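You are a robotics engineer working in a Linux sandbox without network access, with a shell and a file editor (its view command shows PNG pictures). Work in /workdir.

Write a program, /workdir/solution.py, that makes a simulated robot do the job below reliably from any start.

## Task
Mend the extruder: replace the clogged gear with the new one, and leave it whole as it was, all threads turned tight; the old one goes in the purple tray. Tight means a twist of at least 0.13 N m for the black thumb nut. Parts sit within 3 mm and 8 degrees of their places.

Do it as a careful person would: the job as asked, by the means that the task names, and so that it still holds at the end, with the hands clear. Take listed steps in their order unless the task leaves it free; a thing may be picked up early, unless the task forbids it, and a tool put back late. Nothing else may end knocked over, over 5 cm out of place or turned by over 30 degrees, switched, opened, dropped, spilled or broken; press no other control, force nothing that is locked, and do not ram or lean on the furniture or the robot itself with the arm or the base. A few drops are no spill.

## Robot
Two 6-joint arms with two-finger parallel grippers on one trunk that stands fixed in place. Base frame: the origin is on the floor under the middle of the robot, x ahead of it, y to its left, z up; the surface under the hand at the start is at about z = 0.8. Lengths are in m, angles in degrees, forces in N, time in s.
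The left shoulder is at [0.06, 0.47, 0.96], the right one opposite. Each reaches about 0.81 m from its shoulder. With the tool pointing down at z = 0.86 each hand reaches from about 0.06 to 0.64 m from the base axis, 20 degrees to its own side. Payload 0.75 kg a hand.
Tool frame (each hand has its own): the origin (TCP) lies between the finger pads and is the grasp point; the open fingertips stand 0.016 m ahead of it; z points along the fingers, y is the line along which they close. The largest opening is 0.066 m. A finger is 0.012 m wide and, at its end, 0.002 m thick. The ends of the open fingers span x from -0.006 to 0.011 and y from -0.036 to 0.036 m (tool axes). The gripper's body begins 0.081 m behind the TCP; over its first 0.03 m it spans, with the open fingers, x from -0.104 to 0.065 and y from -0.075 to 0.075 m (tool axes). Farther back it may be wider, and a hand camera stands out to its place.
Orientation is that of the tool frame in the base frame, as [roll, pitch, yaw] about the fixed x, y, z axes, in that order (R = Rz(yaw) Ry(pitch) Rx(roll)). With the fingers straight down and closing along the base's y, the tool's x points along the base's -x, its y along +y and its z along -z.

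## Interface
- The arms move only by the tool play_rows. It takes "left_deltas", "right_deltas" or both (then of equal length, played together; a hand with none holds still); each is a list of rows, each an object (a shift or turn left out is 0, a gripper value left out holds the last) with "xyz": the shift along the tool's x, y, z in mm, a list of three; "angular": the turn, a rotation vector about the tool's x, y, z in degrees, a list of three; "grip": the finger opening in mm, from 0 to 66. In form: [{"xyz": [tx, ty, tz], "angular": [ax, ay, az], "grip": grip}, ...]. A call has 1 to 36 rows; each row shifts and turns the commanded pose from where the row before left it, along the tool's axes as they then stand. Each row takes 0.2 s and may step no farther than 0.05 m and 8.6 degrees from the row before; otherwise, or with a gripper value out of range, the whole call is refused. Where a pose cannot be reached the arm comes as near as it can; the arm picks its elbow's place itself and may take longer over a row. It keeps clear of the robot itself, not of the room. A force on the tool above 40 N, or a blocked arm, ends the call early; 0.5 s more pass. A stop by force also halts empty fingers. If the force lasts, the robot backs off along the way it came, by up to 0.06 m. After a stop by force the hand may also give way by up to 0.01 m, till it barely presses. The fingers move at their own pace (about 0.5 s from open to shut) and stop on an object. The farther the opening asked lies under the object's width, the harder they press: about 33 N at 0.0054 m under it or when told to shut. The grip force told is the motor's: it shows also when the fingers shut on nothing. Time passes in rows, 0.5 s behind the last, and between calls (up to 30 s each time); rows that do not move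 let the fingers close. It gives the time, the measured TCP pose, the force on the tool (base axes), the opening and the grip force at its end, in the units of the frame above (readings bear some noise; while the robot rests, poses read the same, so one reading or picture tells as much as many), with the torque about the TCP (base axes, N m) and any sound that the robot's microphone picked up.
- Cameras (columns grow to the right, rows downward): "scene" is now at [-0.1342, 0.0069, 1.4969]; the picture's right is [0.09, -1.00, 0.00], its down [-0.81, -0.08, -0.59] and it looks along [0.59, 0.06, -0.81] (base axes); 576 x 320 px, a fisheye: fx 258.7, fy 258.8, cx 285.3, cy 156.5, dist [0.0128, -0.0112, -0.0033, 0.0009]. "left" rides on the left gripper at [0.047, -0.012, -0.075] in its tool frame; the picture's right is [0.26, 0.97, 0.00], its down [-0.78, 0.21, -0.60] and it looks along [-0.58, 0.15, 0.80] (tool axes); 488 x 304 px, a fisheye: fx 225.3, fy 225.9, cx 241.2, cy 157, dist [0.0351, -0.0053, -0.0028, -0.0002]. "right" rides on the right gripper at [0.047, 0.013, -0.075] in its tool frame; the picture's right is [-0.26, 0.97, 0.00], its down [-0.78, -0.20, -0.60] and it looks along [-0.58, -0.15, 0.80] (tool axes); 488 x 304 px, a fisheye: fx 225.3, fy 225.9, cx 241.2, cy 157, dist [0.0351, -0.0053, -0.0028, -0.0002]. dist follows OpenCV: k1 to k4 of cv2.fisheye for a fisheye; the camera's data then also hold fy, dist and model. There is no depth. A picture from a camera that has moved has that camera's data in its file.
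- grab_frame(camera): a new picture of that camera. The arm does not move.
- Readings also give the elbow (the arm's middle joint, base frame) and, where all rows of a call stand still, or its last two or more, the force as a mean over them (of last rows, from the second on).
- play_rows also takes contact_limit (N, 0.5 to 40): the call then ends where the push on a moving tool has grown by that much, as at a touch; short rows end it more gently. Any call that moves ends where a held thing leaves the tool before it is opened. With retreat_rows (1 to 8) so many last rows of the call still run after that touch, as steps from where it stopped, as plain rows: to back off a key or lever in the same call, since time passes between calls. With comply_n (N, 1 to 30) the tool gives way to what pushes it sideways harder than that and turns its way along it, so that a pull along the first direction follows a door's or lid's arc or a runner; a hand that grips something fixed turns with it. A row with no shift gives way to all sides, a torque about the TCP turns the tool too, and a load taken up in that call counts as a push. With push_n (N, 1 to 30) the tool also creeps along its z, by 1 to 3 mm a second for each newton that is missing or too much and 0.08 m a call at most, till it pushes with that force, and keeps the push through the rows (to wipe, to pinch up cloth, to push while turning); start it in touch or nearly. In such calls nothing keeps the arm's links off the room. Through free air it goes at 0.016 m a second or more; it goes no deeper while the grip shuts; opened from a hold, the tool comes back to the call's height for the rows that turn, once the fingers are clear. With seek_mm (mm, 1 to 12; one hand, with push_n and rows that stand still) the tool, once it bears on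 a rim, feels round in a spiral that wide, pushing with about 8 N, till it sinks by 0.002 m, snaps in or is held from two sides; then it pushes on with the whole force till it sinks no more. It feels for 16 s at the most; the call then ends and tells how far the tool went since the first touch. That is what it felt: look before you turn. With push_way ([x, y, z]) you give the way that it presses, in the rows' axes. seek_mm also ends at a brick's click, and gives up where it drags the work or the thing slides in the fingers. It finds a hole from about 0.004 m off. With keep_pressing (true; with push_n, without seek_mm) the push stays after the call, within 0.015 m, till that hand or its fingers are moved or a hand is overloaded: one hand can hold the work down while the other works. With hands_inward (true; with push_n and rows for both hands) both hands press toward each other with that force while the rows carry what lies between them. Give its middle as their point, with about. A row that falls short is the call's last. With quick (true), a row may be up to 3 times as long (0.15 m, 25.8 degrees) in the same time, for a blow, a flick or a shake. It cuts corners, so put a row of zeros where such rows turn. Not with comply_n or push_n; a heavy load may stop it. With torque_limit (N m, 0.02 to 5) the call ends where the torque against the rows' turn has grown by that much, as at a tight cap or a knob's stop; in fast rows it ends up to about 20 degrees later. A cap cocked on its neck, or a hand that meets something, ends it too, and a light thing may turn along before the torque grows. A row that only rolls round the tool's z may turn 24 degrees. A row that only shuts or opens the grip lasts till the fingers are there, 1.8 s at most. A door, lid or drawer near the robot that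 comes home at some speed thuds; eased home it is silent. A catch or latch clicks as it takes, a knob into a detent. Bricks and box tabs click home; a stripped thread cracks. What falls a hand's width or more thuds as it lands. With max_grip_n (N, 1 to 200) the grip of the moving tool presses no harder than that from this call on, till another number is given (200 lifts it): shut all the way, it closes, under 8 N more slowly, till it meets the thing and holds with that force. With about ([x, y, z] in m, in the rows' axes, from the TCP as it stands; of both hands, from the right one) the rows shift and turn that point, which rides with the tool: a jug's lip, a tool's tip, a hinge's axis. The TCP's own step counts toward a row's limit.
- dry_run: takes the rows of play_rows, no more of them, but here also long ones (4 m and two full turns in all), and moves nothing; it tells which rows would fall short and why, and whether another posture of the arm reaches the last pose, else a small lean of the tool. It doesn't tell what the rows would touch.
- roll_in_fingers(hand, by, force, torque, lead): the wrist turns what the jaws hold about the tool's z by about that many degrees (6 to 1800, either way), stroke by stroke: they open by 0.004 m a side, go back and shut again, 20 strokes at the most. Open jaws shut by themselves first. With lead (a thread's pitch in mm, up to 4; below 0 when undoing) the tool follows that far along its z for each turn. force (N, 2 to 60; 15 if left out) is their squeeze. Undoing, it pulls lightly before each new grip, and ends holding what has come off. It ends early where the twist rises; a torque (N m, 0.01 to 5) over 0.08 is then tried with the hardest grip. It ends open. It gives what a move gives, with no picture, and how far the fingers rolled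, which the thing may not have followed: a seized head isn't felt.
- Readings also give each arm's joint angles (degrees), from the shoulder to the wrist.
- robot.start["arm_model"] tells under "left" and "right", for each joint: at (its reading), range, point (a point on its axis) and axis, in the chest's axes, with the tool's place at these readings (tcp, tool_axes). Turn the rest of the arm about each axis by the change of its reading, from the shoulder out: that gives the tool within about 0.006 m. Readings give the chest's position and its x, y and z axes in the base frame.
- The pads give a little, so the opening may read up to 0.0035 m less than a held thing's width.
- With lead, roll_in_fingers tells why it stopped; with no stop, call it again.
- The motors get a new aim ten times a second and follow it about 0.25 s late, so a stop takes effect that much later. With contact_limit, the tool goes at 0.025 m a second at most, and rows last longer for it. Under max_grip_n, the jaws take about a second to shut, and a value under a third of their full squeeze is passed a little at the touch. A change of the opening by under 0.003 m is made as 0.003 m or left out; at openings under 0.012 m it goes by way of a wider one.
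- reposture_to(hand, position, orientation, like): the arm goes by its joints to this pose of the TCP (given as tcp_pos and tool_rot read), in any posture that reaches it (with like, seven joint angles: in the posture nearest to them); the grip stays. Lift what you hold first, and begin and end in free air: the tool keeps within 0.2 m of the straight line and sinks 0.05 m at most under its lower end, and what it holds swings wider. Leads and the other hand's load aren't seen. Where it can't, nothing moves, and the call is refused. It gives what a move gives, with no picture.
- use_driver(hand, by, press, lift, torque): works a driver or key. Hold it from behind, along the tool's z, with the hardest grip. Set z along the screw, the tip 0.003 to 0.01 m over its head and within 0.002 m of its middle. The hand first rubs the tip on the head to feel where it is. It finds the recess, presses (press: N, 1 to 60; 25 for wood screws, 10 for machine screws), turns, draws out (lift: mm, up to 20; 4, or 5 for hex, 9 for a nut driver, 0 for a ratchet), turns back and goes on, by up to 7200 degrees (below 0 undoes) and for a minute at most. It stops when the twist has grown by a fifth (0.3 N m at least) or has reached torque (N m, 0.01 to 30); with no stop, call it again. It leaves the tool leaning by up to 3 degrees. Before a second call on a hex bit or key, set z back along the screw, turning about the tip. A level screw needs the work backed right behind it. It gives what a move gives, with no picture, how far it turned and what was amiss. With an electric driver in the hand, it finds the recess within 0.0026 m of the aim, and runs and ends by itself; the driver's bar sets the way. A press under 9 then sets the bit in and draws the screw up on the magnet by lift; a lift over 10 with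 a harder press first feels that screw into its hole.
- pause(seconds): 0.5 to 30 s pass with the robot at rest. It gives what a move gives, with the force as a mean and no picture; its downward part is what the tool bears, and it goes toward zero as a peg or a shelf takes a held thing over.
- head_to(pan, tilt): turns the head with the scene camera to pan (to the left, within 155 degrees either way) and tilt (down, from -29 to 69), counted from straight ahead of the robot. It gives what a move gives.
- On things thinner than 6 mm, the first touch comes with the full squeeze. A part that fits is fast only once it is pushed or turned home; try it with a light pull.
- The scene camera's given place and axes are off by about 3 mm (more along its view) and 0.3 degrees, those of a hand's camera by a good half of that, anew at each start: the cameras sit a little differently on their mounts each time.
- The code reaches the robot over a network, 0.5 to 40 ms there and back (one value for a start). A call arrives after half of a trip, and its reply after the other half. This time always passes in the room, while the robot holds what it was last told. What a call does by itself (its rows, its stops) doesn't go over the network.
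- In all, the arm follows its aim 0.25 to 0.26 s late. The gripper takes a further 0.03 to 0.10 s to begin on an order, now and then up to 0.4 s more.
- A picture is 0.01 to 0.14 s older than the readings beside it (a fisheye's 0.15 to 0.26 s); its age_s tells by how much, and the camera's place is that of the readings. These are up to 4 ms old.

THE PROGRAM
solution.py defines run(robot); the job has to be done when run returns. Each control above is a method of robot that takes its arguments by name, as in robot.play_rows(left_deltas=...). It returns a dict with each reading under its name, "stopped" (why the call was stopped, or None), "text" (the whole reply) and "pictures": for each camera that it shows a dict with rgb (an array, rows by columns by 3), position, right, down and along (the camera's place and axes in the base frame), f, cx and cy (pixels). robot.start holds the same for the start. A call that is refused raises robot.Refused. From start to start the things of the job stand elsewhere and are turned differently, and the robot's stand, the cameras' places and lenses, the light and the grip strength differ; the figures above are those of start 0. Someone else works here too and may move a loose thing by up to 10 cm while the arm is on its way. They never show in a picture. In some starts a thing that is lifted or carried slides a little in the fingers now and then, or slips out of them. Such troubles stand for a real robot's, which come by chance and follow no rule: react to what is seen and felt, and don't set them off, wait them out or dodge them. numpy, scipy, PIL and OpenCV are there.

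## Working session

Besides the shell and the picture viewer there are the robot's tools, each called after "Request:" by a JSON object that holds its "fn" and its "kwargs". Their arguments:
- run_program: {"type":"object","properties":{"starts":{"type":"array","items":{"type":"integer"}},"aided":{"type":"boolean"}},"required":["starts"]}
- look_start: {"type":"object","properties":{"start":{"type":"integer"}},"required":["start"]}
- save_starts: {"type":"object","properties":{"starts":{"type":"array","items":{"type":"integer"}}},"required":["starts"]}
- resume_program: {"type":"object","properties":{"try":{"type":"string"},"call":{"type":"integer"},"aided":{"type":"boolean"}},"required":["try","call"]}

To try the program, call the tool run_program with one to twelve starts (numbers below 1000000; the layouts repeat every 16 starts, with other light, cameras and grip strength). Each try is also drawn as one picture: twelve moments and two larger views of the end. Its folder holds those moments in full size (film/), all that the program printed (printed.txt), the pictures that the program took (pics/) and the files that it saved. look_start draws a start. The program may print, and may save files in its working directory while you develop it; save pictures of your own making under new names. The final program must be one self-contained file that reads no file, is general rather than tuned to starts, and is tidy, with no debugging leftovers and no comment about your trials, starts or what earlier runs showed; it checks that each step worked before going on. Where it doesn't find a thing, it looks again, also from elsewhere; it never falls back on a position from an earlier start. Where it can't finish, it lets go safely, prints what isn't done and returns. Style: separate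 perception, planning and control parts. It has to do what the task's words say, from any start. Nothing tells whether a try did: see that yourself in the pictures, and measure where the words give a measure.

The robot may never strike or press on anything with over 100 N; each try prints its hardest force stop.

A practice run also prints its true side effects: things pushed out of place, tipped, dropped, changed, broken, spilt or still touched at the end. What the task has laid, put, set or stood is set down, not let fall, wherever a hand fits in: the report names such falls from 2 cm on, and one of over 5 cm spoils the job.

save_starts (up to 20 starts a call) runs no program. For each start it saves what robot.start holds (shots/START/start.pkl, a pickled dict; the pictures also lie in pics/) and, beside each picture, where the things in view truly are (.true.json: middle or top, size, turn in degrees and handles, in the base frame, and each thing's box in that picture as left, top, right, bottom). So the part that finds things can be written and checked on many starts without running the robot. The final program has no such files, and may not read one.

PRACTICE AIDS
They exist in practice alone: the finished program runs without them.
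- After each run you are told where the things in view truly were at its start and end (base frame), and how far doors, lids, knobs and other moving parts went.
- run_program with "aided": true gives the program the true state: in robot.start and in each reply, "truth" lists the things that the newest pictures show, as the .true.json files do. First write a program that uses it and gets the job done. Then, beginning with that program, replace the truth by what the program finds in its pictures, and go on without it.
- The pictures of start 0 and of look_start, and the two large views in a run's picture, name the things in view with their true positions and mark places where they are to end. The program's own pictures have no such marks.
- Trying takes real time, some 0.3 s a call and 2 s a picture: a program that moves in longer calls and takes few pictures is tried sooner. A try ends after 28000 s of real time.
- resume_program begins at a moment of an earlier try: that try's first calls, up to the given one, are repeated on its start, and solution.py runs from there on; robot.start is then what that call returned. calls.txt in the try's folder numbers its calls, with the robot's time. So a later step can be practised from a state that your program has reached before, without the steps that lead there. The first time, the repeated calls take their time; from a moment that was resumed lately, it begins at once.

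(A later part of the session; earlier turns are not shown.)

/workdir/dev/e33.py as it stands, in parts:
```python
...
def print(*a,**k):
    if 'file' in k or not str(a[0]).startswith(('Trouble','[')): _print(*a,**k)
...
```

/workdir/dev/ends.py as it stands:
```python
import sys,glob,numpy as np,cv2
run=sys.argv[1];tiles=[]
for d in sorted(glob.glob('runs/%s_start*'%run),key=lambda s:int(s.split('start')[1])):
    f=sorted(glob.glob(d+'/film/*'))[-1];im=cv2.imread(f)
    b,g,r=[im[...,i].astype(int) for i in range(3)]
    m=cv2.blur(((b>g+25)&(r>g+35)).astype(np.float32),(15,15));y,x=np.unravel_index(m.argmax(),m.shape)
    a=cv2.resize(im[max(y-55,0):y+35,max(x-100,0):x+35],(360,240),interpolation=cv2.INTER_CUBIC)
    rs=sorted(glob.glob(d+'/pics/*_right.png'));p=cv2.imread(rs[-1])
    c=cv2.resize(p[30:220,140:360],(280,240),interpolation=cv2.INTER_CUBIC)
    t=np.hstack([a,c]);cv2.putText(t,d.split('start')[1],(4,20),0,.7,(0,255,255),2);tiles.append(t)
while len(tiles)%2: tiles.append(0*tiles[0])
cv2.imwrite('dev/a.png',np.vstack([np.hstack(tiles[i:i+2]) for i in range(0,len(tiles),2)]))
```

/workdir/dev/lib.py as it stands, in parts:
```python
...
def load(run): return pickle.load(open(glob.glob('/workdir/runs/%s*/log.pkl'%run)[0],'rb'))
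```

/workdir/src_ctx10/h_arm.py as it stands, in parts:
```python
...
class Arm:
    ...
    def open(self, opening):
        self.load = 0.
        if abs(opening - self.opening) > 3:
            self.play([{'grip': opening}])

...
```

Request:
{"fn": "run_program", "kwargs": {"starts": [106,107,108,109,110,111,112,113,114,115], "aided": false}}

```text
start 106: the program ran to its end; ended at 922 s after 703 calls; force stops 0; side effects: none; picture: runs/045_start106/film.png
truly, at the start (base frame, m): extruder motor middle [0.419, 0.255, 0.839], turned -143.0 degrees; new gear middle [0.335, 0.161, 0.81], turned 82.0 degrees; extruder cover middle [0.424, 0.248, 0.869], turned -143.0 degrees; worn tray top [0.35, 0.042, 0.804], turned 123.0 degrees; purple tray middle [0.35, 0.042, 0.811], turned 123.0 degrees; sanding block middle [0.54, 0.0, 0.815], turned -75.0 degrees; grey printed cover middle [0.525, 0.16, 0.815], turned -90.0 degrees; purple misprint middle [0.56, 0.3, 0.818], turned -90.0 degrees; hex key middle [0.62, 0.14, 0.802], turned -85.0 degrees; scrap mill crank middle [0.68, 0.463, 0.935], turned to 0.0 degrees (shut 0.0, open 360.0); green misprint middle [0.58, 0.245, 0.817], turned -90.0 degrees; kitchen scale tare button middle [0.564, -0.235, 0.819], slid to -0.0 (shut 0.0, open 0.002)
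truly, at the end (base frame, m): extruder motor middle [0.416, 0.263, 0.839], turned -141.0 degrees; extruder cover middle [0.421, 0.256, 0.869], turned -141.0 degrees; black thumb nut middle [0.424, 0.278, 0.88], turned 162.0 degrees; black thumb nut middle [0.419, 0.234, 0.88], turned 120.0 degrees; clogged gear middle [0.354, 0.044, 0.814], turned -100.0 degrees; worn tray top [0.35, 0.042, 0.804], turned 123.0 degrees; purple misprint middle [0.56, 0.3, 0.818], turned -90.0 degrees; blue pla filament spool middle [0.605, -0.44, 0.831], turned -70.0 degrees; scrap mill crank middle [0.68, 0.463, 0.935], turned to 0.0 degrees (shut 0.0, open 360.0); green misprint middle [0.58, 0.245, 0.817], turned -90.0 degrees; grey printed cover middle [0.525, 0.16, 0.815], turned -90.0 degrees; scrap mill drawer middle [0.669, 0.49, 0.841], slid to 0.0 (shut 0.0, open 0.085)
truly, parts that move: scrap mill crank turns from 0 (shut) to 360 (open) degrees: 0 at the start, 0 to 0 on the way, 0 at the end; kitchen scale tare button slides from 0 (shut) to 2 (open) mm: -0 at the start, -0 to -0 on the way, -0 at the end; scrap mill drawer slides from 0 (shut) to 85 (open) mm: 0 at the start, 0 to 0 on the way, 0 at the end; brass insert of the orange mount slides from 0 (shut) to 10 (open) mm: 0 at the start, 0 to 0 on the way, 0 at the end; brass insert of the blue mount slides from 0 (shut) to 10 (open) mm: 0 at the start, 0 to 0 on the way, 0 at the end; press heater switch turns from 0 (shut) to 50 (open) degrees: -0 at the start, -0 to -0 on the way, -0 at the end
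The first nut took 0.24 N m.
The second nut took 0.29 N m.

start 107: the program ran to its end; ended at 957 s after 699 calls; force stops 0; side effects: none; picture: runs/045_start107/film.png
truly, at the start (base frame, m): extruder motor middle [0.363, 0.266, 0.839], turned -19.0 degrees; new gear middle [0.24, 0.204, 0.81], turned -13.0 degrees; extruder cover middle [0.366, 0.274, 0.869], turned -19.0 degrees; black thumb nut middle [0.346, 0.265, 0.88], turned -19.0 degrees; black thumb nut middle [0.385, 0.284, 0.88], turned -19.0 degrees; worn tray top [0.37, -0.1, 0.804], turned -87.0 degrees; blue pla filament spool middle [0.605, -0.39, 0.831], turned -70.0 degrees; orange petg filament spool middle [0.605, -0.615, 0.831], turned -120.0 degrees; purple misprint middle [0.56, 0.35, 0.818], turned -90.0 degrees; grey printed cover middle [0.525, 0.21, 0.815], turned -90.0 degrees; green misprint middle [0.58, 0.295, 0.817], turned -90.0 degrees; scrap mill crank middle [0.68, 0.513, 0.935], turned to 0.0 degrees (shut 0.0, open 360.0); kitchen scale tare button middle [0.564, -0.185, 0.819], slid to -0.0 (shut 0.0, open 0.002); scrap mill drawer middle [0.669, 0.54, 0.841], slid to 0.0 (shut 0.0, open 0.085); purple tray middle [0.37, -0.1, 0.811], turned -87.0 degrees
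truly, at the end (base frame, m): extruder motor middle [0.364, 0.27, 0.839], turned -16.0 degrees; new gear middle [0.366, 0.279, 0.854], turned 11.0 degrees; extruder cover middle [0.367, 0.279, 0.869], turned -16.0 degrees; black thumb nut middle [0.347, 0.268, 0.88], turned -72.0 degrees; clogged gear middle [0.37, -0.082, 0.814], turned -109.0 degrees; worn tray top [0.371, -0.101, 0.804], turned -87.0 degrees; purple misprint middle [0.56, 0.35, 0.818], turned -90.0 degrees; blue pla filament spool middle [0.605, -0.39, 0.831], turned -70.0 degrees; grey printed cover middle [0.525, 0.21, 0.815], turned -90.0 degrees; green misprint middle [0.58, 0.295, 0.817], turned -90.0 degrees; purple tray middle [0.371, -0.101, 0.811], turned -87.0 degrees; scrap mill crank middle [0.68, 0.513, 0.935], turned to 0.0 degrees (shut 0.0, open 360.0); orange petg filament spool middle [0.605, -0.615, 0.831], turned -120.0 degrees
truly, parts that move: scrap mill crank turns from 0 (shut) to 360 (open) degrees: 0 at the start, 0 to 0 on the way, 0 at the end; kitchen scale tare button slides from 0 (shut) to 2 (open) mm: -0 at the start, -0 to -0 on the way, -0 at the end; scrap mill drawer slides from 0 (shut) to 85 (open) mm: 0 at the start, 0 to 0 on the way, 0 at the end; brass insert of the orange mount slides from 0 (shut) to 10 (open) mm: 0 at the start, 0 to 0 on the way, 0 at the end; brass insert of the blue mount slides from 0 (shut) to 10 (open) mm: 0 at the start, 0 to 0 on the way, 0 at the end; press heater switch turns from 0 (shut) to 50 (open) degrees: -0 at the start, -0 to -0 on the way, -0 at the end
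Trouble: the new gear is not where it was
The first nut took 0.26 N m.
The second nut took 0.26 N m.

start 108: the program ran to its end; ended at 955 s after 707 calls; force stops 0; side effects: none; picture: runs/045_start108/film.png
truly, at the start (base frame, m): extruder motor middle [0.353, 0.055, 0.839], turned -85.0 degrees; new gear middle [0.319, 0.287, 0.81], turned 169.0 degrees; extruder cover middle [0.362, 0.056, 0.869], turned -85.0 degrees; black thumb nut middle [0.345, 0.07, 0.88], turned -85.0 degrees; black thumb nut middle [0.379, 0.042, 0.88], turned -85.0 degrees; worn tray top [0.37, -0.1, 0.804], turned -87.0 degrees; purple tray middle [0.37, -0.1, 0.811], turned -87.0 degrees; grey printed cover middle [0.525, 0.21, 0.815], turned -90.0 degrees; purple misprint middle [0.56, 0.35, 0.818], turned -90.0 degrees; green misprint middle [0.58, 0.295, 0.817], turned -90.0 degrees; sanding block middle [0.54, 0.05, 0.815], turned -75.0 degrees; hex key middle [0.62, 0.19, 0.802], turned -85.0 degrees; kitchen scale middle [0.65, -0.13, 0.809], turned -90.0 degrees; orange printed mount middle [0.69, 0.18, 0.81], turned -90.0 degrees
truly, at the end (base frame, m): extruder motor middle [0.358, 0.057, 0.839], turned -79.0 degrees; new gear middle [0.367, 0.059, 0.854], turned 140.0 degrees; extruder cover middle [0.367, 0.059, 0.869], turned -80.0 degrees; black thumb nut middle [0.349, 0.071, 0.88], turned -142.0 degrees; black thumb nut middle [0.385, 0.046, 0.88], turned 155.0 degrees; clogged gear middle [0.37, -0.083, 0.814], turned -106.0 degrees; worn tray top [0.37, -0.1, 0.804], turned -87.0 degrees; purple misprint middle [0.56, 0.35, 0.818], turned -90.0 degrees; blue pla filament spool middle [0.605, -0.39, 0.831], turned -70.0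 degrees; grey printed cover middle [0.525, 0.21, 0.815], turned -90.0 degrees; green misprint middle [0.58, 0.295, 0.817], turned -90.0 degrees; purple tray middle [0.37, -0.1, 0.811], turned -87.0 degrees; scrap mill crank middle [0.68, 0.513, 0.935], turned to 0.0 degrees (shut 0.0, open 360.0); kitchen scale tare button middle [0.564, -0.185, 0.819], slid to -0.0 (shut 0.0, open 0.002); orange petg filament spool middle [0.605, -0.615, 0.831], turned -120.0 degrees
truly, parts that move: scrap mill crank turns from 0 (shut) to 360 (open) degrees: 0 at the start, 0 to 0 on the way, 0 at the end; kitchen scale tare button slides from 0 (shut) to 2 (open) mm: -0 at the start, -0 to -0 on the way, -0 at the end; brass insert of the orange mount slides from 0 (shut) to 10 (open) mm: 0 at the start, 0 to 0 on the way, 0 at the end; brass insert of the blue mount slides from 0 (shut) to 10 (open) mm: 0 at the start, 0 to 0 on the way, 0 at the end; scrap mill drawer slides from 0 (shut) to 85 (open) mm: 0 at the start, 0 to 0 on the way, 0 at the end
The first nut took 0.28 N m.
The second nut took 0.26 N m.

start 109: the program ran to its end; ended at 904 s after 690 calls; force stops 0; side effects: none; picture: runs/045_start109/film.png
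truly, at the start (base frame, m): extruder motor middle [0.422, 0.109, 0.839], turned -103.0 degrees; new gear middle [0.33, 0.088, 0.81], turned -146.0 degrees; extruder cover middle [0.43, 0.107, 0.869], turned -103.0 degrees; black thumb nut middle [0.418, 0.126, 0.88], turned -103.0 degrees; black thumb nut middle [0.442, 0.089, 0.88], turned -103.0 degrees; worn tray top [0.42, -0.1, 0.804], turned -87.0 degrees; grey printed cover middle [0.575, 0.21, 0.815], turned -90.0 degrees; purple tray middle [0.42, -0.1, 0.811], turned -87.0 degrees; green misprint middle [0.63, 0.295, 0.817], turned -90.0 degrees; purple misprint middle [0.61, 0.35, 0.818], turned -90.0 degrees; sanding block middle [0.59, 0.05, 0.815], turned -75.0 degrees; hex key middle [0.67, 0.19, 0.802], turned -85.0 degrees; orange printed mount middle [0.74, 0.18, 0.81], turned -90.0 degrees; blue printed mount middle [0.76, 0.27, 0.81], turned -90.0 degrees; scrap mill crank middle [0.73, 0.513, 0.935], turned to 0.0 degrees (shut 0.0, open 360.0)
truly, at the end (base frame, m): extruder motor middle [0.427, 0.112, 0.839], turned -97.0 degrees; new gear middle [0.436, 0.111, 0.854], turned -165.0 degrees; extruder cover middle [0.436, 0.111, 0.869], turned -97.0 degrees; black thumb nut middle [0.422, 0.128, 0.88], turned 158.0 degrees; black thumb nut middle [0.449, 0.094, 0.88], turned 96.0 degrees; clogged gear middle [0.418, -0.084, 0.814], turned -100.0 degrees; worn tray top [0.42, -0.1, 0.804], turned -87.0 degrees; purple misprint middle [0.61, 0.35, 0.818], turned -90.0 degrees; grey printed cover middle [0.575, 0.21, 0.815], turned -90.0 degrees; purple tray middle [0.42, -0.1, 0.811], turned -87.0 degrees; blue pla filament spool middle [0.655, -0.39, 0.831], turned -70.0 degrees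; green misprint middle [0.63, 0.295, 0.817], turned -90.0 degrees
truly, parts that move: scrap mill crank turns from 0 (shut) to 360 (open) degrees: 0 at the start, 0 to 0 on the way, 0 at the end; brass insert of the blue mount slides from 0 (shut) to 10 (open) mm: 0 at the start, 0 to 0 on the way, 0 at the end; brass insert of the orange mount slides from 0 (shut) to 10 (open) mm: 0 at the start, 0 to 0 on the way, 0 at the end; kitchen scale tare button slides from 0 (shut) to 2 (open) mm: -0 at the start, -0 to -0 on the way, -0 at the end
The first nut took 0.21 N m.
The second nut took 0.24 N m.

start 110: the program ran to its end; ended at 950 s after 711 calls; force stops 0; side effects: none; picture: runs/045_start110/film.png
truly, at the start (base frame, m): extruder motor middle [0.26, 0.073, 0.839], turned -94.0 degrees; new gear middle [0.415, 0.078, 0.81], turned -111.0 degrees; extruder cover middle [0.268, 0.072, 0.869], turned -94.0 degrees; black thumb nut middle [0.254, 0.089, 0.88], turned -94.0 degrees; black thumb nut middle [0.283, 0.056, 0.88], turned -94.0 degrees; worn tray top [0.415, -0.056, 0.804], turned -11.0 degrees; grey printed cover middle [0.525, 0.16, 0.815], turned -90.0 degrees; purple misprint middle [0.56, 0.3, 0.818], turned -90.0 degrees; green misprint middle [0.58, 0.245, 0.817], turned -90.0 degrees; purple tray middle [0.415, -0.056, 0.811], turned -11.0 degrees; sanding block middle [0.54, 0.0, 0.815], turned -75.0 degrees; hex key middle [0.62, 0.14, 0.802], turned -85.0 degrees; orange printed mount middle [0.69, 0.13, 0.81], turned -90.0 degrees; blue printed mount middle [0.71, 0.22, 0.81], turned -90.0 degrees; scrap mill crank middle [0.68, 0.463, 0.935], turned to 0.0 degrees (shut 0.0, open 360.0)
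truly, at the end (base frame, m): extruder motor middle [0.261, 0.075, 0.839], turned -94.0 degrees; new gear middle [0.27, 0.074, 0.854], turned -129.0 degrees; extruder cover middle [0.27, 0.074, 0.869], turned -94.0 degrees; black thumb nut middle [0.255, 0.091, 0.88], turned -174.0 degrees; black thumb nut middle [0.284, 0.058, 0.88], turned 106.0 degrees; clogged gear middle [0.409, -0.051, 0.814], turned -100.0 degrees; worn tray top [0.415, -0.056, 0.804], turned -11.0 degrees; blue pla filament spool middle [0.605, -0.44, 0.831], turned -70.0 degrees; purple misprint middle [0.56, 0.3, 0.818], turned -90.0 degrees; scrap mill crank middle [0.68, 0.463, 0.935], turned to 0.0 degrees (shut 0.0, open 360.0); green misprint middle [0.58, 0.245, 0.817], turned -90.0 degrees; grey printed cover middle [0.525, 0.16, 0.815], turned -90.0 degrees
truly, parts that move: scrap mill crank turns from 0 (shut) to 360 (open) degrees: 0 at the start, 0 to 0 on the way, 0 at the end; scrap mill drawer slides from 0 (shut) to 85 (open) mm: 0 at the start, 0 to 0 on the way, 0 at the end; kitchen scale tare button slides from 0 (shut) to 2 (open) mm: -0 at the start, -0 to -0 on the way, -0 at the end; brass insert of the orange mount slides from 0 (shut) to 10 (open) mm: 0 at the start, 0 to 0 on the way, 0 at the end; brass insert of the blue mount slides from 0 (shut) to 10 (open) mm: 0 at the start, 0 to 0 on the way, 0 at the end
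The first nut took 0.28 N m.
The second nut took 0.26 N m.

start 111: the program ran to its end; ended at 1124 s after 837 calls; force stops 0; side effects: none; picture: runs/045_start111/film.png
truly, at the start (base frame, m): extruder motor middle [0.425, 0.069, 0.839], turned -103.0 degrees; new gear middle [0.473, 0.287, 0.81], turned 96.0 degrees; extruder cover middle [0.433, 0.067, 0.869], turned -103.0 degrees; worn tray top [0.42, -0.05, 0.804], turned -87.0 degrees; purple tray middle [0.42, -0.05, 0.811], turned -87.0 degrees; grey printed cover middle [0.575, 0.26, 0.815], turned -90.0 degrees; sanding block middle [0.59, 0.1, 0.815], turned -75.0 degrees; kitchen scale tare button middle [0.614, -0.135, 0.819], slid to -0.0 (shut 0.0, open 0.002); green misprint middle [0.63, 0.345, 0.817], turned -90.0 degrees; hex key middle [0.67, 0.24, 0.802], turned -85.0 degrees
truly, at the end (base frame, m): extruder motor middle [0.426, 0.067, 0.839], turned -102.0 degrees; extruder cover middle [0.435, 0.065, 0.869], turned -102.0 degrees; black thumb nut middle [0.423, 0.084, 0.88], turned 46.0 degrees; black thumb nut middle [0.447, 0.047, 0.88], turned 116.0 degrees; worn tray top [0.42, -0.05, 0.804], turned -87.0 degrees; grey printed cover middle [0.575, 0.26, 0.815], turned -90.0 degrees; purple misprint middle [0.61, 0.4, 0.818], turned -90.0 degrees; green misprint middle [0.63, 0.345, 0.817], turned -90.0 degrees; blue pla filament spool middle [0.655, -0.34, 0.831], turned -70.0 degrees
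truly, parts that move: kitchen scale tare button slides from 0 (shut) to 2 (open) mm: -0 at the start, -0 to -0 on the way, -0 at the end; brass insert of the orange mount slides from 0 (shut) to 10 (open) mm: 0 at the start, 0 to 0 on the way, 0 at the end; brass insert of the blue mount slides from 0 (shut) to 10 (open) mm: 0 at the start, 0 to 0 on the way, 0 at the end; scrap mill crank turns from 0 (shut) to 360 (open) degrees: 0 at the start, 0 to 0 on the way, 0 at the end; scrap mill drawer slides from 0 (shut) to 85 (open) mm: 0 at the start, 0 to 0 on the way, 0 at the end
Trouble: the second nut is not where it was
The first nut took 0.29 N m.
The second nut took 0.25 N m.

start 112: the program ran to its end; ended at 883 s after 670 calls; force stops 0; side effects: none; picture: runs/045_start112/film.png
truly, at the start (base frame, m): extruder motor middle [0.426, 0.131, 0.839], turned -174.0 degrees; extruder cover middle [0.427, 0.122, 0.869], turned -174.0 degrees; black thumb nut middle [0.441, 0.139, 0.88], turned -174.0 degrees; black thumb nut middle [0.413, 0.105, 0.88], turned -174.0 degrees; worn tray top [0.463, -0.047, 0.804], turned -92.0 degrees; purple tray middle [0.463, -0.047, 0.811], turned -92.0 degrees; sanding block middle [0.64, 0.0, 0.815], turned -75.0 degrees; grey printed cover middle [0.625, 0.16, 0.815], turned -90.0 degrees; purple misprint middle [0.66, 0.3, 0.818], turned -90.0 degrees; green misprint middle [0.68, 0.245, 0.817], turned -90.0 degrees
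truly, at the end (base frame, m): extruder motor middle [0.428, 0.132, 0.839], turned -174.0 degrees; extruder cover middle [0.429, 0.123, 0.869], turned -174.0 degrees; black thumb nut middle [0.443, 0.14, 0.88], turned 116.0 degrees; black thumb nut middle [0.416, 0.106, 0.88], turned 76.0 degrees; worn tray top [0.463, -0.047, 0.804], turned -92.0 degrees
truly, parts that move: brass insert of the blue mount slides from 0 (shut) to 10 (open) mm: 0 at the start, 0 to 0 on the way, 0 at the end; brass insert of the orange mount slides from 0 (shut) to 10 (open) mm: 0 at the start, 0 to 0 on the way, 0 at the end; scrap mill drawer slides from 0 (shut) to 85 (open) mm: 0 at the start, 0 to 0 on the way, 0 at the end; scrap mill crank turns from 0 (shut) to 360 (open) degrees: 0 at the start, 0 to 0 on the way, 0 at the end; kitchen scale tare button slides from 0 (shut) to 2 (open) mm: -0 at the start, -0 to -0 on the way, -0 at the end; press heater switch turns from 0 (shut) to 50 (open) degrees: -0 at the start, -0 to -0 on the way, -0 at the end
The first nut took 0.28 N m.
The second nut took 0.24 N m.

start 113: the program ran to its end; ended at 983 s after 735 calls; force stops 0; side effects: none; picture: runs/045_start113/film.png
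truly, at the start (base frame, m): extruder motor middle [0.365, 0.079, 0.839], turned -131.0 degrees; new gear middle [0.417, -0.056, 0.81], turned -73.0 degrees; extruder cover middle [0.372, 0.073, 0.869], turned -131.0 degrees; black thumb nut middle [0.37, 0.095, 0.88], turned -131.0 degrees; black thumb nut middle [0.373, 0.051, 0.88], turned -131.0 degrees; worn tray top [0.311, -0.054, 0.804], turned 77.0 degrees; purple tray middle [0.311, -0.054, 0.811], turned 77.0 degrees; sanding block middle [0.54, -0.05, 0.815], turned -75.0 degrees; grey printed cover middle [0.525, 0.11, 0.815], turned -90.0 degrees; purple misprint middle [0.56, 0.25, 0.818], turned -90.0 degrees; green misprint middle [0.58, 0.195, 0.817], turned -90.0 degrees; hex key middle [0.62, 0.09, 0.802], turned -85.0 degrees
truly, at the end (base frame, m): extruder motor middle [0.365, 0.077, 0.839], turned -129.0 degrees; new gear middle [0.372, 0.072, 0.854], turned -83.0 degrees; extruder cover middle [0.372, 0.071, 0.869], turned -129.0 degrees; black thumb nut middle [0.37, 0.094, 0.88], turned 154.0 degrees; black thumb nut middle [0.374, 0.05, 0.88], turned 111.0 degrees; clogged gear middle [0.31, -0.034, 0.814], turned -108.0 degrees; worn tray top [0.311, -0.054, 0.804], turned 77.0 degrees; kitchen scale tare button middle [0.564, -0.285, 0.819], slid to -0.0 (shut 0.0, open 0.002); blue pla filament spool middle [0.605, -0.49, 0.831], turned -70.0 degrees; purple misprint middle [0.56, 0.25, 0.818], turned -90.0 degrees; scrap mill crank middle [0.68, 0.413, 0.935], turned to 0.0 degrees (shut 0.0, open 360.0); purple tray middle [0.311, -0.054, 0.811], turned 77.0 degrees; green misprint middle [0.58, 0.195, 0.817], turned -90.0 degrees; scrap mill drawer middle [0.669, 0.44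, 0.841], slid to 0.0 (shut 0.0, open 0.085)
truly, parts that move: scrap mill crank turns from 0 (shut) to 360 (open) degrees: 0 at the start, 0 to 0 on the way, 0 at the end; scrap mill drawer slides from 0 (shut) to 85 (open) mm: 0 at the start, 0 to 0 on the way, 0 at the end; kitchen scale tare button slides from 0 (shut) to 2 (open) mm: -0 at the start, -0 to -0 on the way, -0 at the end; brass insert of the blue mount slides from 0 (shut) to 10 (open) mm: 0 at the start, 0 to 0 on the way, 0 at the end; brass insert of the orange mount slides from 0 (shut) to 10 (open) mm: 0 at the start, 0 to 0 on the way, 0 at the end
The first nut took 0.28 N m.
The second nut took 0.28 N m.

start 114: the program ran to its end; ended at 948 s after 715 calls; force stops 0; side effects: none; picture: runs/045_start114/film.png
truly, at the start (base frame, m): extruder motor middle [0.399, 0.083, 0.839], turned -40.0 degrees; new gear middle [0.463, 0.088, 0.81], turned 174.0 degrees; extruder cover middle [0.405, 0.089, 0.869], turned -40.0 degrees; black thumb nut middle [0.383, 0.087, 0.88], turned -40.0 degrees; black thumb nut middle [0.427, 0.091, 0.88], turned -40.0 degrees; worn tray top [0.439, -0.046, 0.804], turned -50.0 degrees; purple tray middle [0.439, -0.046, 0.811], turned -50.0 degrees; sanding block middle [0.64, 0.0, 0.815], turned -75.0 degrees; kitchen scale tare button middle [0.664, -0.235, 0.819], slid to -0.0 (shut 0.0, open 0.002); grey printed cover middle [0.625, 0.16, 0.815], turned -90.0 degrees
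truly, at the end (base frame, m): extruder motor middle [0.402, 0.083, 0.839], turned -39.0 degrees; new gear middle [0.408, 0.091, 0.854], turned 11.0 degrees; extruder cover middle [0.408, 0.091, 0.869], turned -39.0 degrees; black thumb nut middle [0.386, 0.088, 0.88], turned -58.0 degrees; black thumb nut middle [0.429, 0.093, 0.88], turned -168.0 degrees; worn tray top [0.439, -0.046, 0.804], turned -50.0 degrees
truly, parts that move: kitchen scale tare button slides from 0 (shut) to 2 (open) mm: -0 at the start, -0 to -0 on the way, -0 at the end; brass insert of the blue mount slides from 0 (shut) to 10 (open) mm: 0 at the start, 0 to 0 on the way, 0 at the end; brass insert of the orange mount slides from 0 (shut) to 10 (open) mm: 0 at the start, 0 to 0 on the way, 0 at the end; scrap mill drawer slides from 0 (shut) to 85 (open) mm: 0 at the start, 0 to 0 on the way, 0 at the end; scrap mill crank turns from 0 (shut) to 360 (open) degrees: 0 at the start, 0 to 0 on the way, 0 at the end
The first nut took 0.24 N m.
The second nut took 0.26 N m.

start 115: the program ran to its end; ended at 984 s after 733 calls; force stops 0; side effects: none; picture: runs/045_start115/film.png
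truly, at the start (base frame, m): extruder motor middle [0.296, 0.091, 0.839], turned -114.0 degrees; new gear middle [0.351, -0.025, 0.81], turned 134.0 degrees; extruder cover middle [0.304, 0.087, 0.869], turned -114.0 degrees; black thumb nut middle [0.296, 0.108, 0.88], turned -114.0 degrees; black thumb nut middle [0.312, 0.067, 0.88], turned -114.0 degrees; worn tray top [0.37, -0.15, 0.804], turned -87.0 degrees; purple tray middle [0.37, -0.15, 0.811], turned -87.0 degrees; grey printed cover middle [0.525, 0.16, 0.815], turned -90.0 degrees; sanding block middle [0.54, 0.0, 0.815], turned -75.0 degrees; purple misprint middle [0.56, 0.3, 0.818], turned -90.0 degrees; green misprint middle [0.58, 0.245, 0.817], turned -90.0 degrees; kitchen scale tare button middle [0.564, -0.235, 0.819], slid to -0.0 (shut 0.0, open 0.002); hex key middle [0.62, 0.14, 0.802], turned -85.0 degrees; kitchen scale middle [0.65, -0.18, 0.809], turned -90.0 degrees; scrap mill crank middle [0.68, 0.463, 0.935], turned to 0.0 degrees (shut 0.0, open 360.0); orange printed mount middle [0.69, 0.13, 0.81], turned -90.0 degrees
truly, at the end (base frame, m): extruder motor middle [0.297, 0.092, 0.839], turned -114.0 degrees; new gear middle [0.305, 0.088, 0.854], turned 115.0 degrees; extruder cover middle [0.305, 0.088, 0.869], turned -114.0 degrees; black thumb nut middle [0.297, 0.109, 0.88], turned 171.0 degrees; black thumb nut middle [0.313, 0.068, 0.88], turned 107.0 degrees; clogged gear middle [0.367, -0.137, 0.814], turned -110.0 degrees; worn tray top [0.37, -0.151, 0.804], turned -87.0 degrees; purple misprint middle [0.56, 0.3, 0.818], turned -90.0 degrees; purple tray middle [0.37, -0.151, 0.811], turned -87.0 degrees; blue pla filament spool middle [0.605, -0.44, 0.831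], turned -70.0 degrees; scrap mill crank middle [0.68, 0.463, 0.935], turned to 0.0 degrees (shut 0.0, open 360.0); green misprint middle [0.58, 0.245, 0.817], turned -90.0 degrees; grey printed cover middle [0.525, 0.16, 0.815], turned -90.0 degrees; scrap mill drawer middle [0.669, 0.49, 0.841], slid to 0.0 (shut 0.0, open 0.085)
truly, parts that move: kitchen scale tare button slides from 0 (shut) to 2 (open) mm: -0 at the start, -0 to -0 on the way, -0 at the end; scrap mill crank turns from 0 (shut) to 360 (open) degrees: 0 at the start, 0 to 0 on the way, 0 at the end; scrap mill drawer slides from 0 (shut) to 85 (open) mm: 0 at the start, 0 to 0 on the way, 0 at the end; brass insert of the orange mount slides from 0 (shut) to 10 (open) mm: 0 at the start, 0 to 0 on the way, 0 at the end; brass insert of the blue mount slides from 0 (shut) to 10 (open) mm: 0 at the start, 0 to 0 on the way, 0 at the end
Trouble: the new gear is not where it was
The first nut took 0.26 N m.
The second nut took 0.26 N m.
```

```bash
cd /workdir; python3 dev/ends.py 045
```

```text
(no output)
```

View /workdir/dev/a.png

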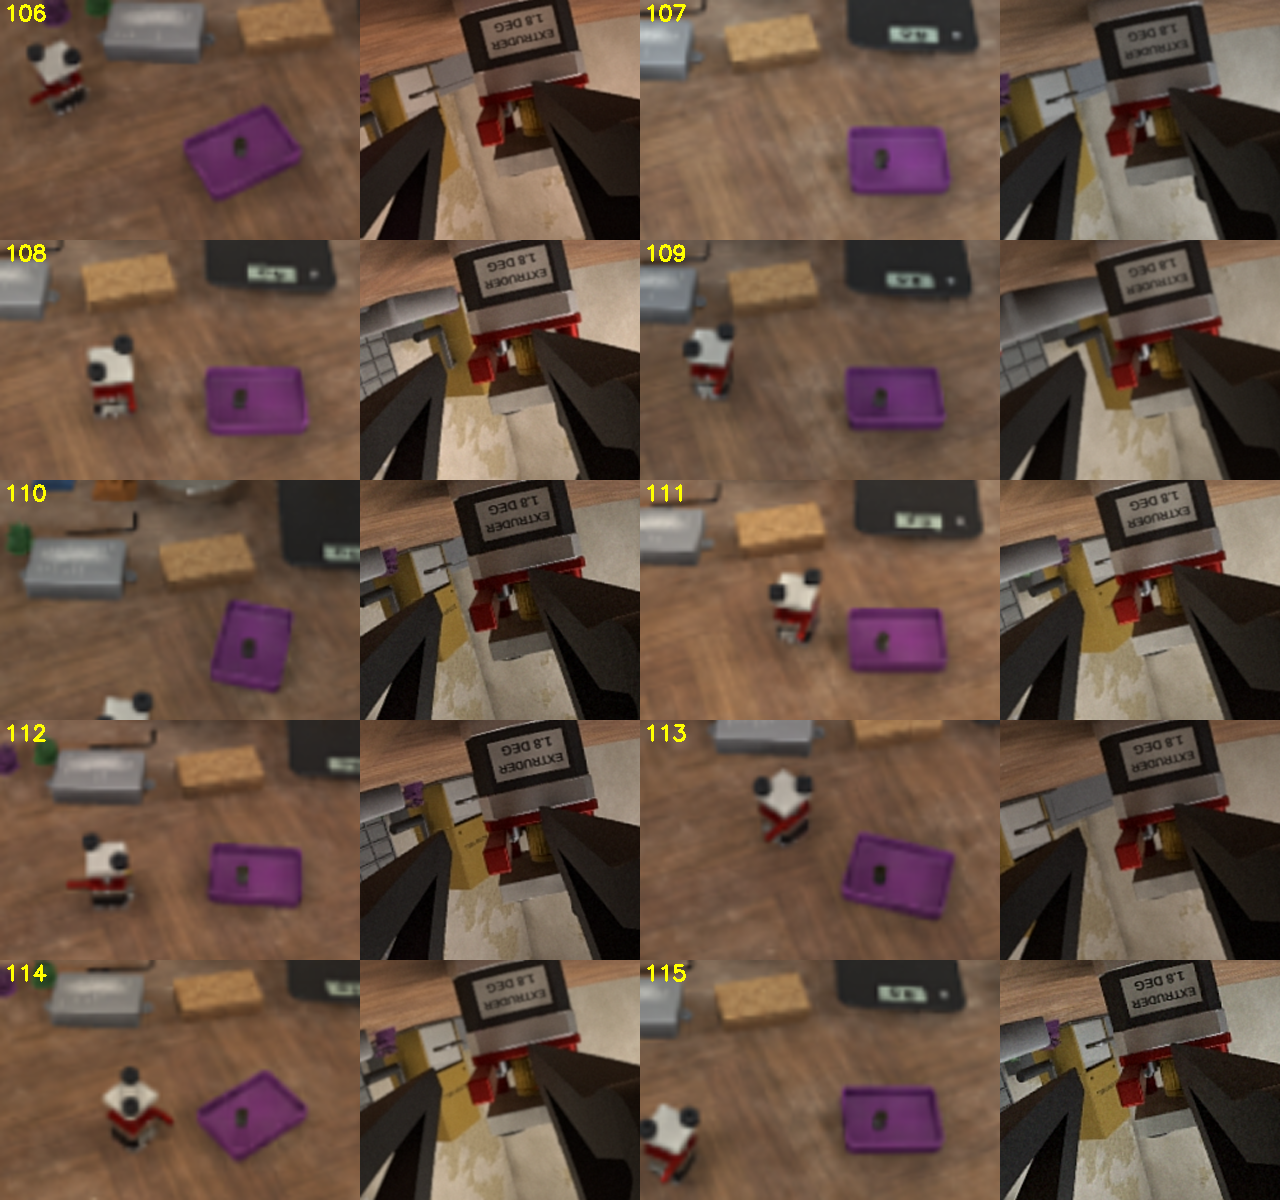

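```bash
cd /workdir; python3 - <<'E'
import glob,json
for s in (107,111,115):
    fs=sorted(glob.glob('runs/045_start%d/pics/*_left.json'%s))
    print(s,' '.join('%s:%s'%(f.split('/')[-1][:3],','.join('%d'%(1000*v) for v in json.load(open(f))['position'])) for f in fs[(36 if s!=111 else 22):(64 if s!=111 else 125)]),fs[-1])
E
```

```text
107 257:358,235,1014 260:360,231,955 264:361,231,984 272:280,115,928 277:330,249,998 281:328,247,942 284:328,247,975 288:321,-15,923 296:318,-12,913 301:201,223,995 308:298,261,938 312:201,280,941 316:226,184,938 321:196,192,994 324:197,192,932 327:196,194,897 330:195,193,897 334:328,247,993 337:328,246,962 340:327,247,963 343:328,247,962 347:328,247,953 349:328,247,940 353:328,248,973 358:285,113,986 360:283,115,921 363:283,115,889 366:282,114,888 runs/045_start107/pics/749_left.json
111 143:457,86,965 147:457,86,968 150:455,87,969 156:365,112,969 159:365,112,980 171:369,232,926 176:428,121,995 185:427,121,964 195:428,122,965 205:428,122,965 215:428,122,967 225:428,121,965 235:427,122,966 245:426,121,966 254:426,120,968 258:425,121,968 263:334,145,968 266:334,146,982 277:275,220,930 282:349,93,1013 285:351,87,955 289:351,87,981 299:314,268,930 305:347,124,996 308:351,123,943 311:349,123,943 314:349,123,974 317:365,17,938 327:363,19,925 331:437,284,1001 333:430,279,937 336:428,279,900 341:348,127,999 344:349,126,967 347:349,126,956 349:349,126,943 353:350,126,974 359:314,264,994 361:316,264,930 364:313,264,891 367:314,266,890 371:352,89,992 374:352,88,970 377:351,89,971 381:350,88,972 384:350,89,964 386:350,88,955 390:350,88,985 395:450,183,992 397:451,182,930 400:450,181,892 405:432,49,991 408:435,50,972 413:390,49,968 417:435,50,967 427:436,51,968 436:434,50,965 445:435,51,966 455:435,51,965 464:435,52,966 474:435,50,964 483:434,52,963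 492:434,52,965 502:435,52,961 506:344,156,994 508:345,155,932 514:370,227,967 518:272,225,937 522:314,137,966 528:368,119,996 531:369,117,966 535:418,165,966 542:396,173,937 546:298,177,959 550:338,87,953 554:331,96,992 556:333,96,930 559:332,97,893 562:331,97,891 567:476,149,986 570:476,148,972 575:432,140,969 579:476,148,969 589:477,149,967 598:476,150,967 607:477,150,966 617:477,150,965 626:476,152,966 635:477,152,963 645:476,152,964 654:475,151,963 663:475,152,963 667:398,206,1002 670:398,206,965 674:321,208,965 681:360,144,1002 684:359,143,964 689:386,231,966 691:399,224,966 738:428,172,995 741:429,171,965 760:388,154,997 763:387,157,965 runs/045_start111/pics/890_left.json
115 259:254,89,1019 263:256,89,960 266:256,90,986 275:340,256,933 281:264,124,1000 284:267,123,946 287:267,124,977 291:312,-58,917 299:307,-47,903 303:310,9,994 305:317,7,937 313:406,-5,933 317:308,17,936 321:325,-78,938 326:291,48,1062 329:478,28,941 333:381,34,928 337:410,-55,947 343:380,38,979 345:388,28,925 348:392,22,888 351:393,23,887 354:395,22,891 367:363,139,923 370:379,122,1003 372:379,123,939 375:379,123,905 378:380,123,903 runs/045_start115/pics/783_left.json
```

```bash
cd /workdir; python3 - <<'E'
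import cv2,numpy as np
ids=[(107,749),(107,301),(107,308),(107,321),(111,277),(111,506),(111,508),(111,514),(111,522),(111,542),(111,556),(115,303),(115,305),(115,326),(115,345)]
t=[]
for s,i in ids:
    im=cv2.resize(cv2.imread('runs/045_start%d/pics/%03d_left.png'%(s,i))[0:260,60:430],(320,225));cv2.putText(im,'%d #%d'%(s,i),(4,20),0,.6,(0,255,255),2);t.append(im)
while len(t)%4:t.append(0*t[0])
cv2.imwrite('dev/a.png',np.vstack([np.hstack(t[i:i+4]) for i in range(0,len(t),4)]))
E
cmp solution.py runs/045_start115/solution.py && echo same; grep -c "#" solution.py; grep -n "^import\|^from" solution.py
```

```text
same
45
5:import cv2
6:import numpy as np
7:from scipy import ndimage
8:from scipy.optimize import least_squares
9:from scipy.spatial import ConvexHull
10:from scipy.spatial.transform import Rotation
```

View /workdir/dev/a.png

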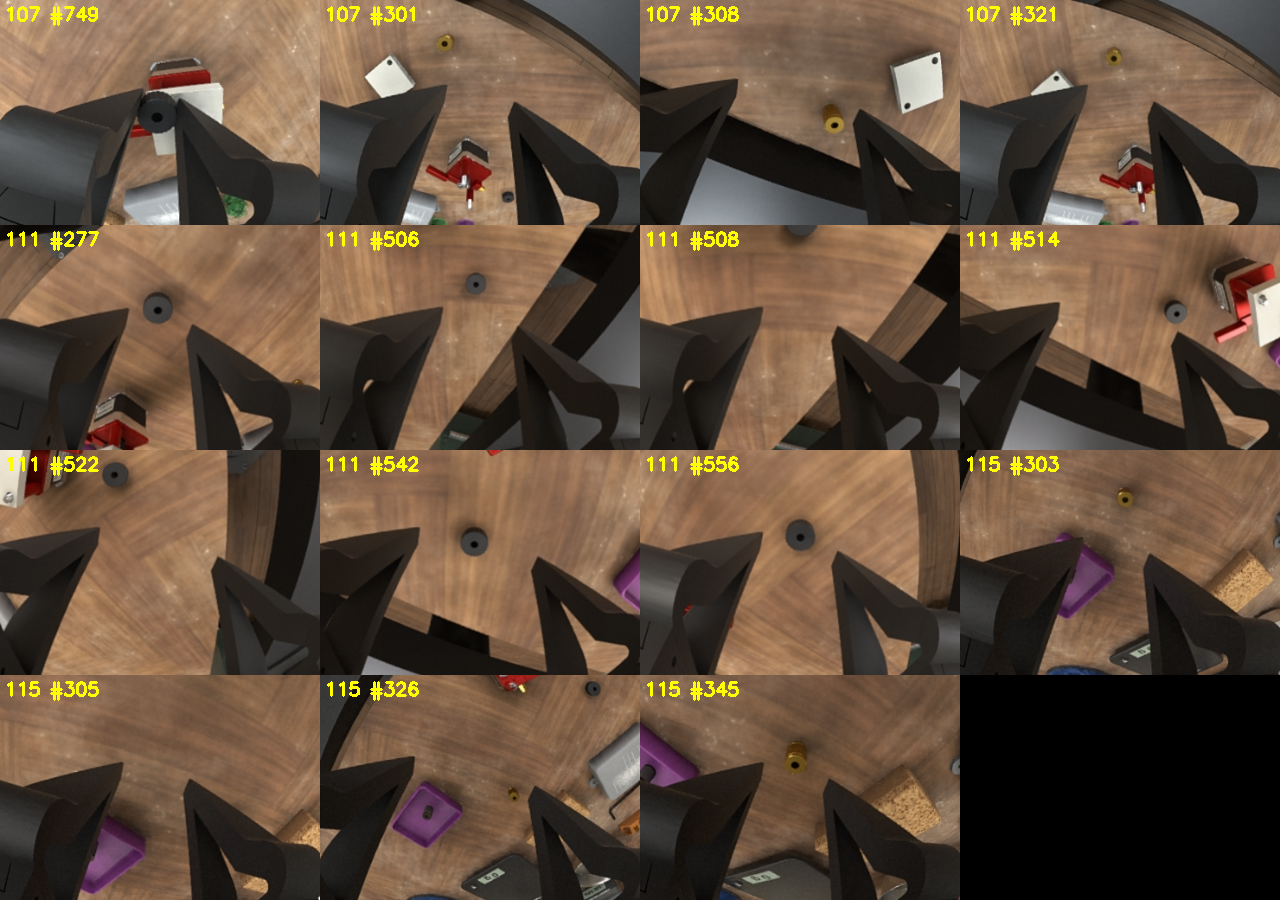

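```bash
cd /workdir; python3 - <<'E'
import cv2,glob,numpy as np
im=cv2.imread(sorted(glob.glob('runs/045_start107/film/*'))[-1])
a=cv2.resize(im[130:250,190:400],(700,400),interpolation=cv2.INTER_CUBIC)
fs=sorted(glob.glob('runs/045_start107/pics/*_left.png'))
b=cv2.resize(cv2.imread(fs[-3])[0:230,110:380],(470,400))
cv2.imwrite('dev/a.png',np.hstack([a,b]))
E
```

```text
(no output)
```

View /workdir/dev/a.png

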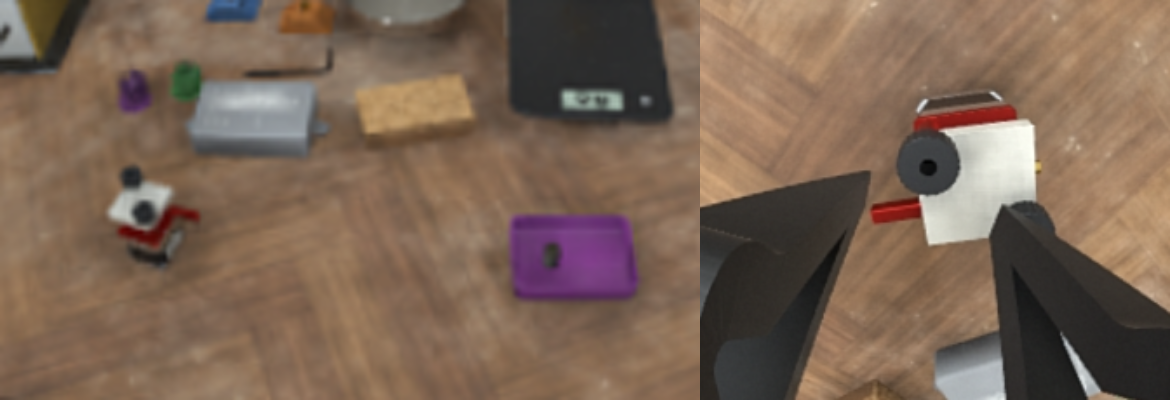

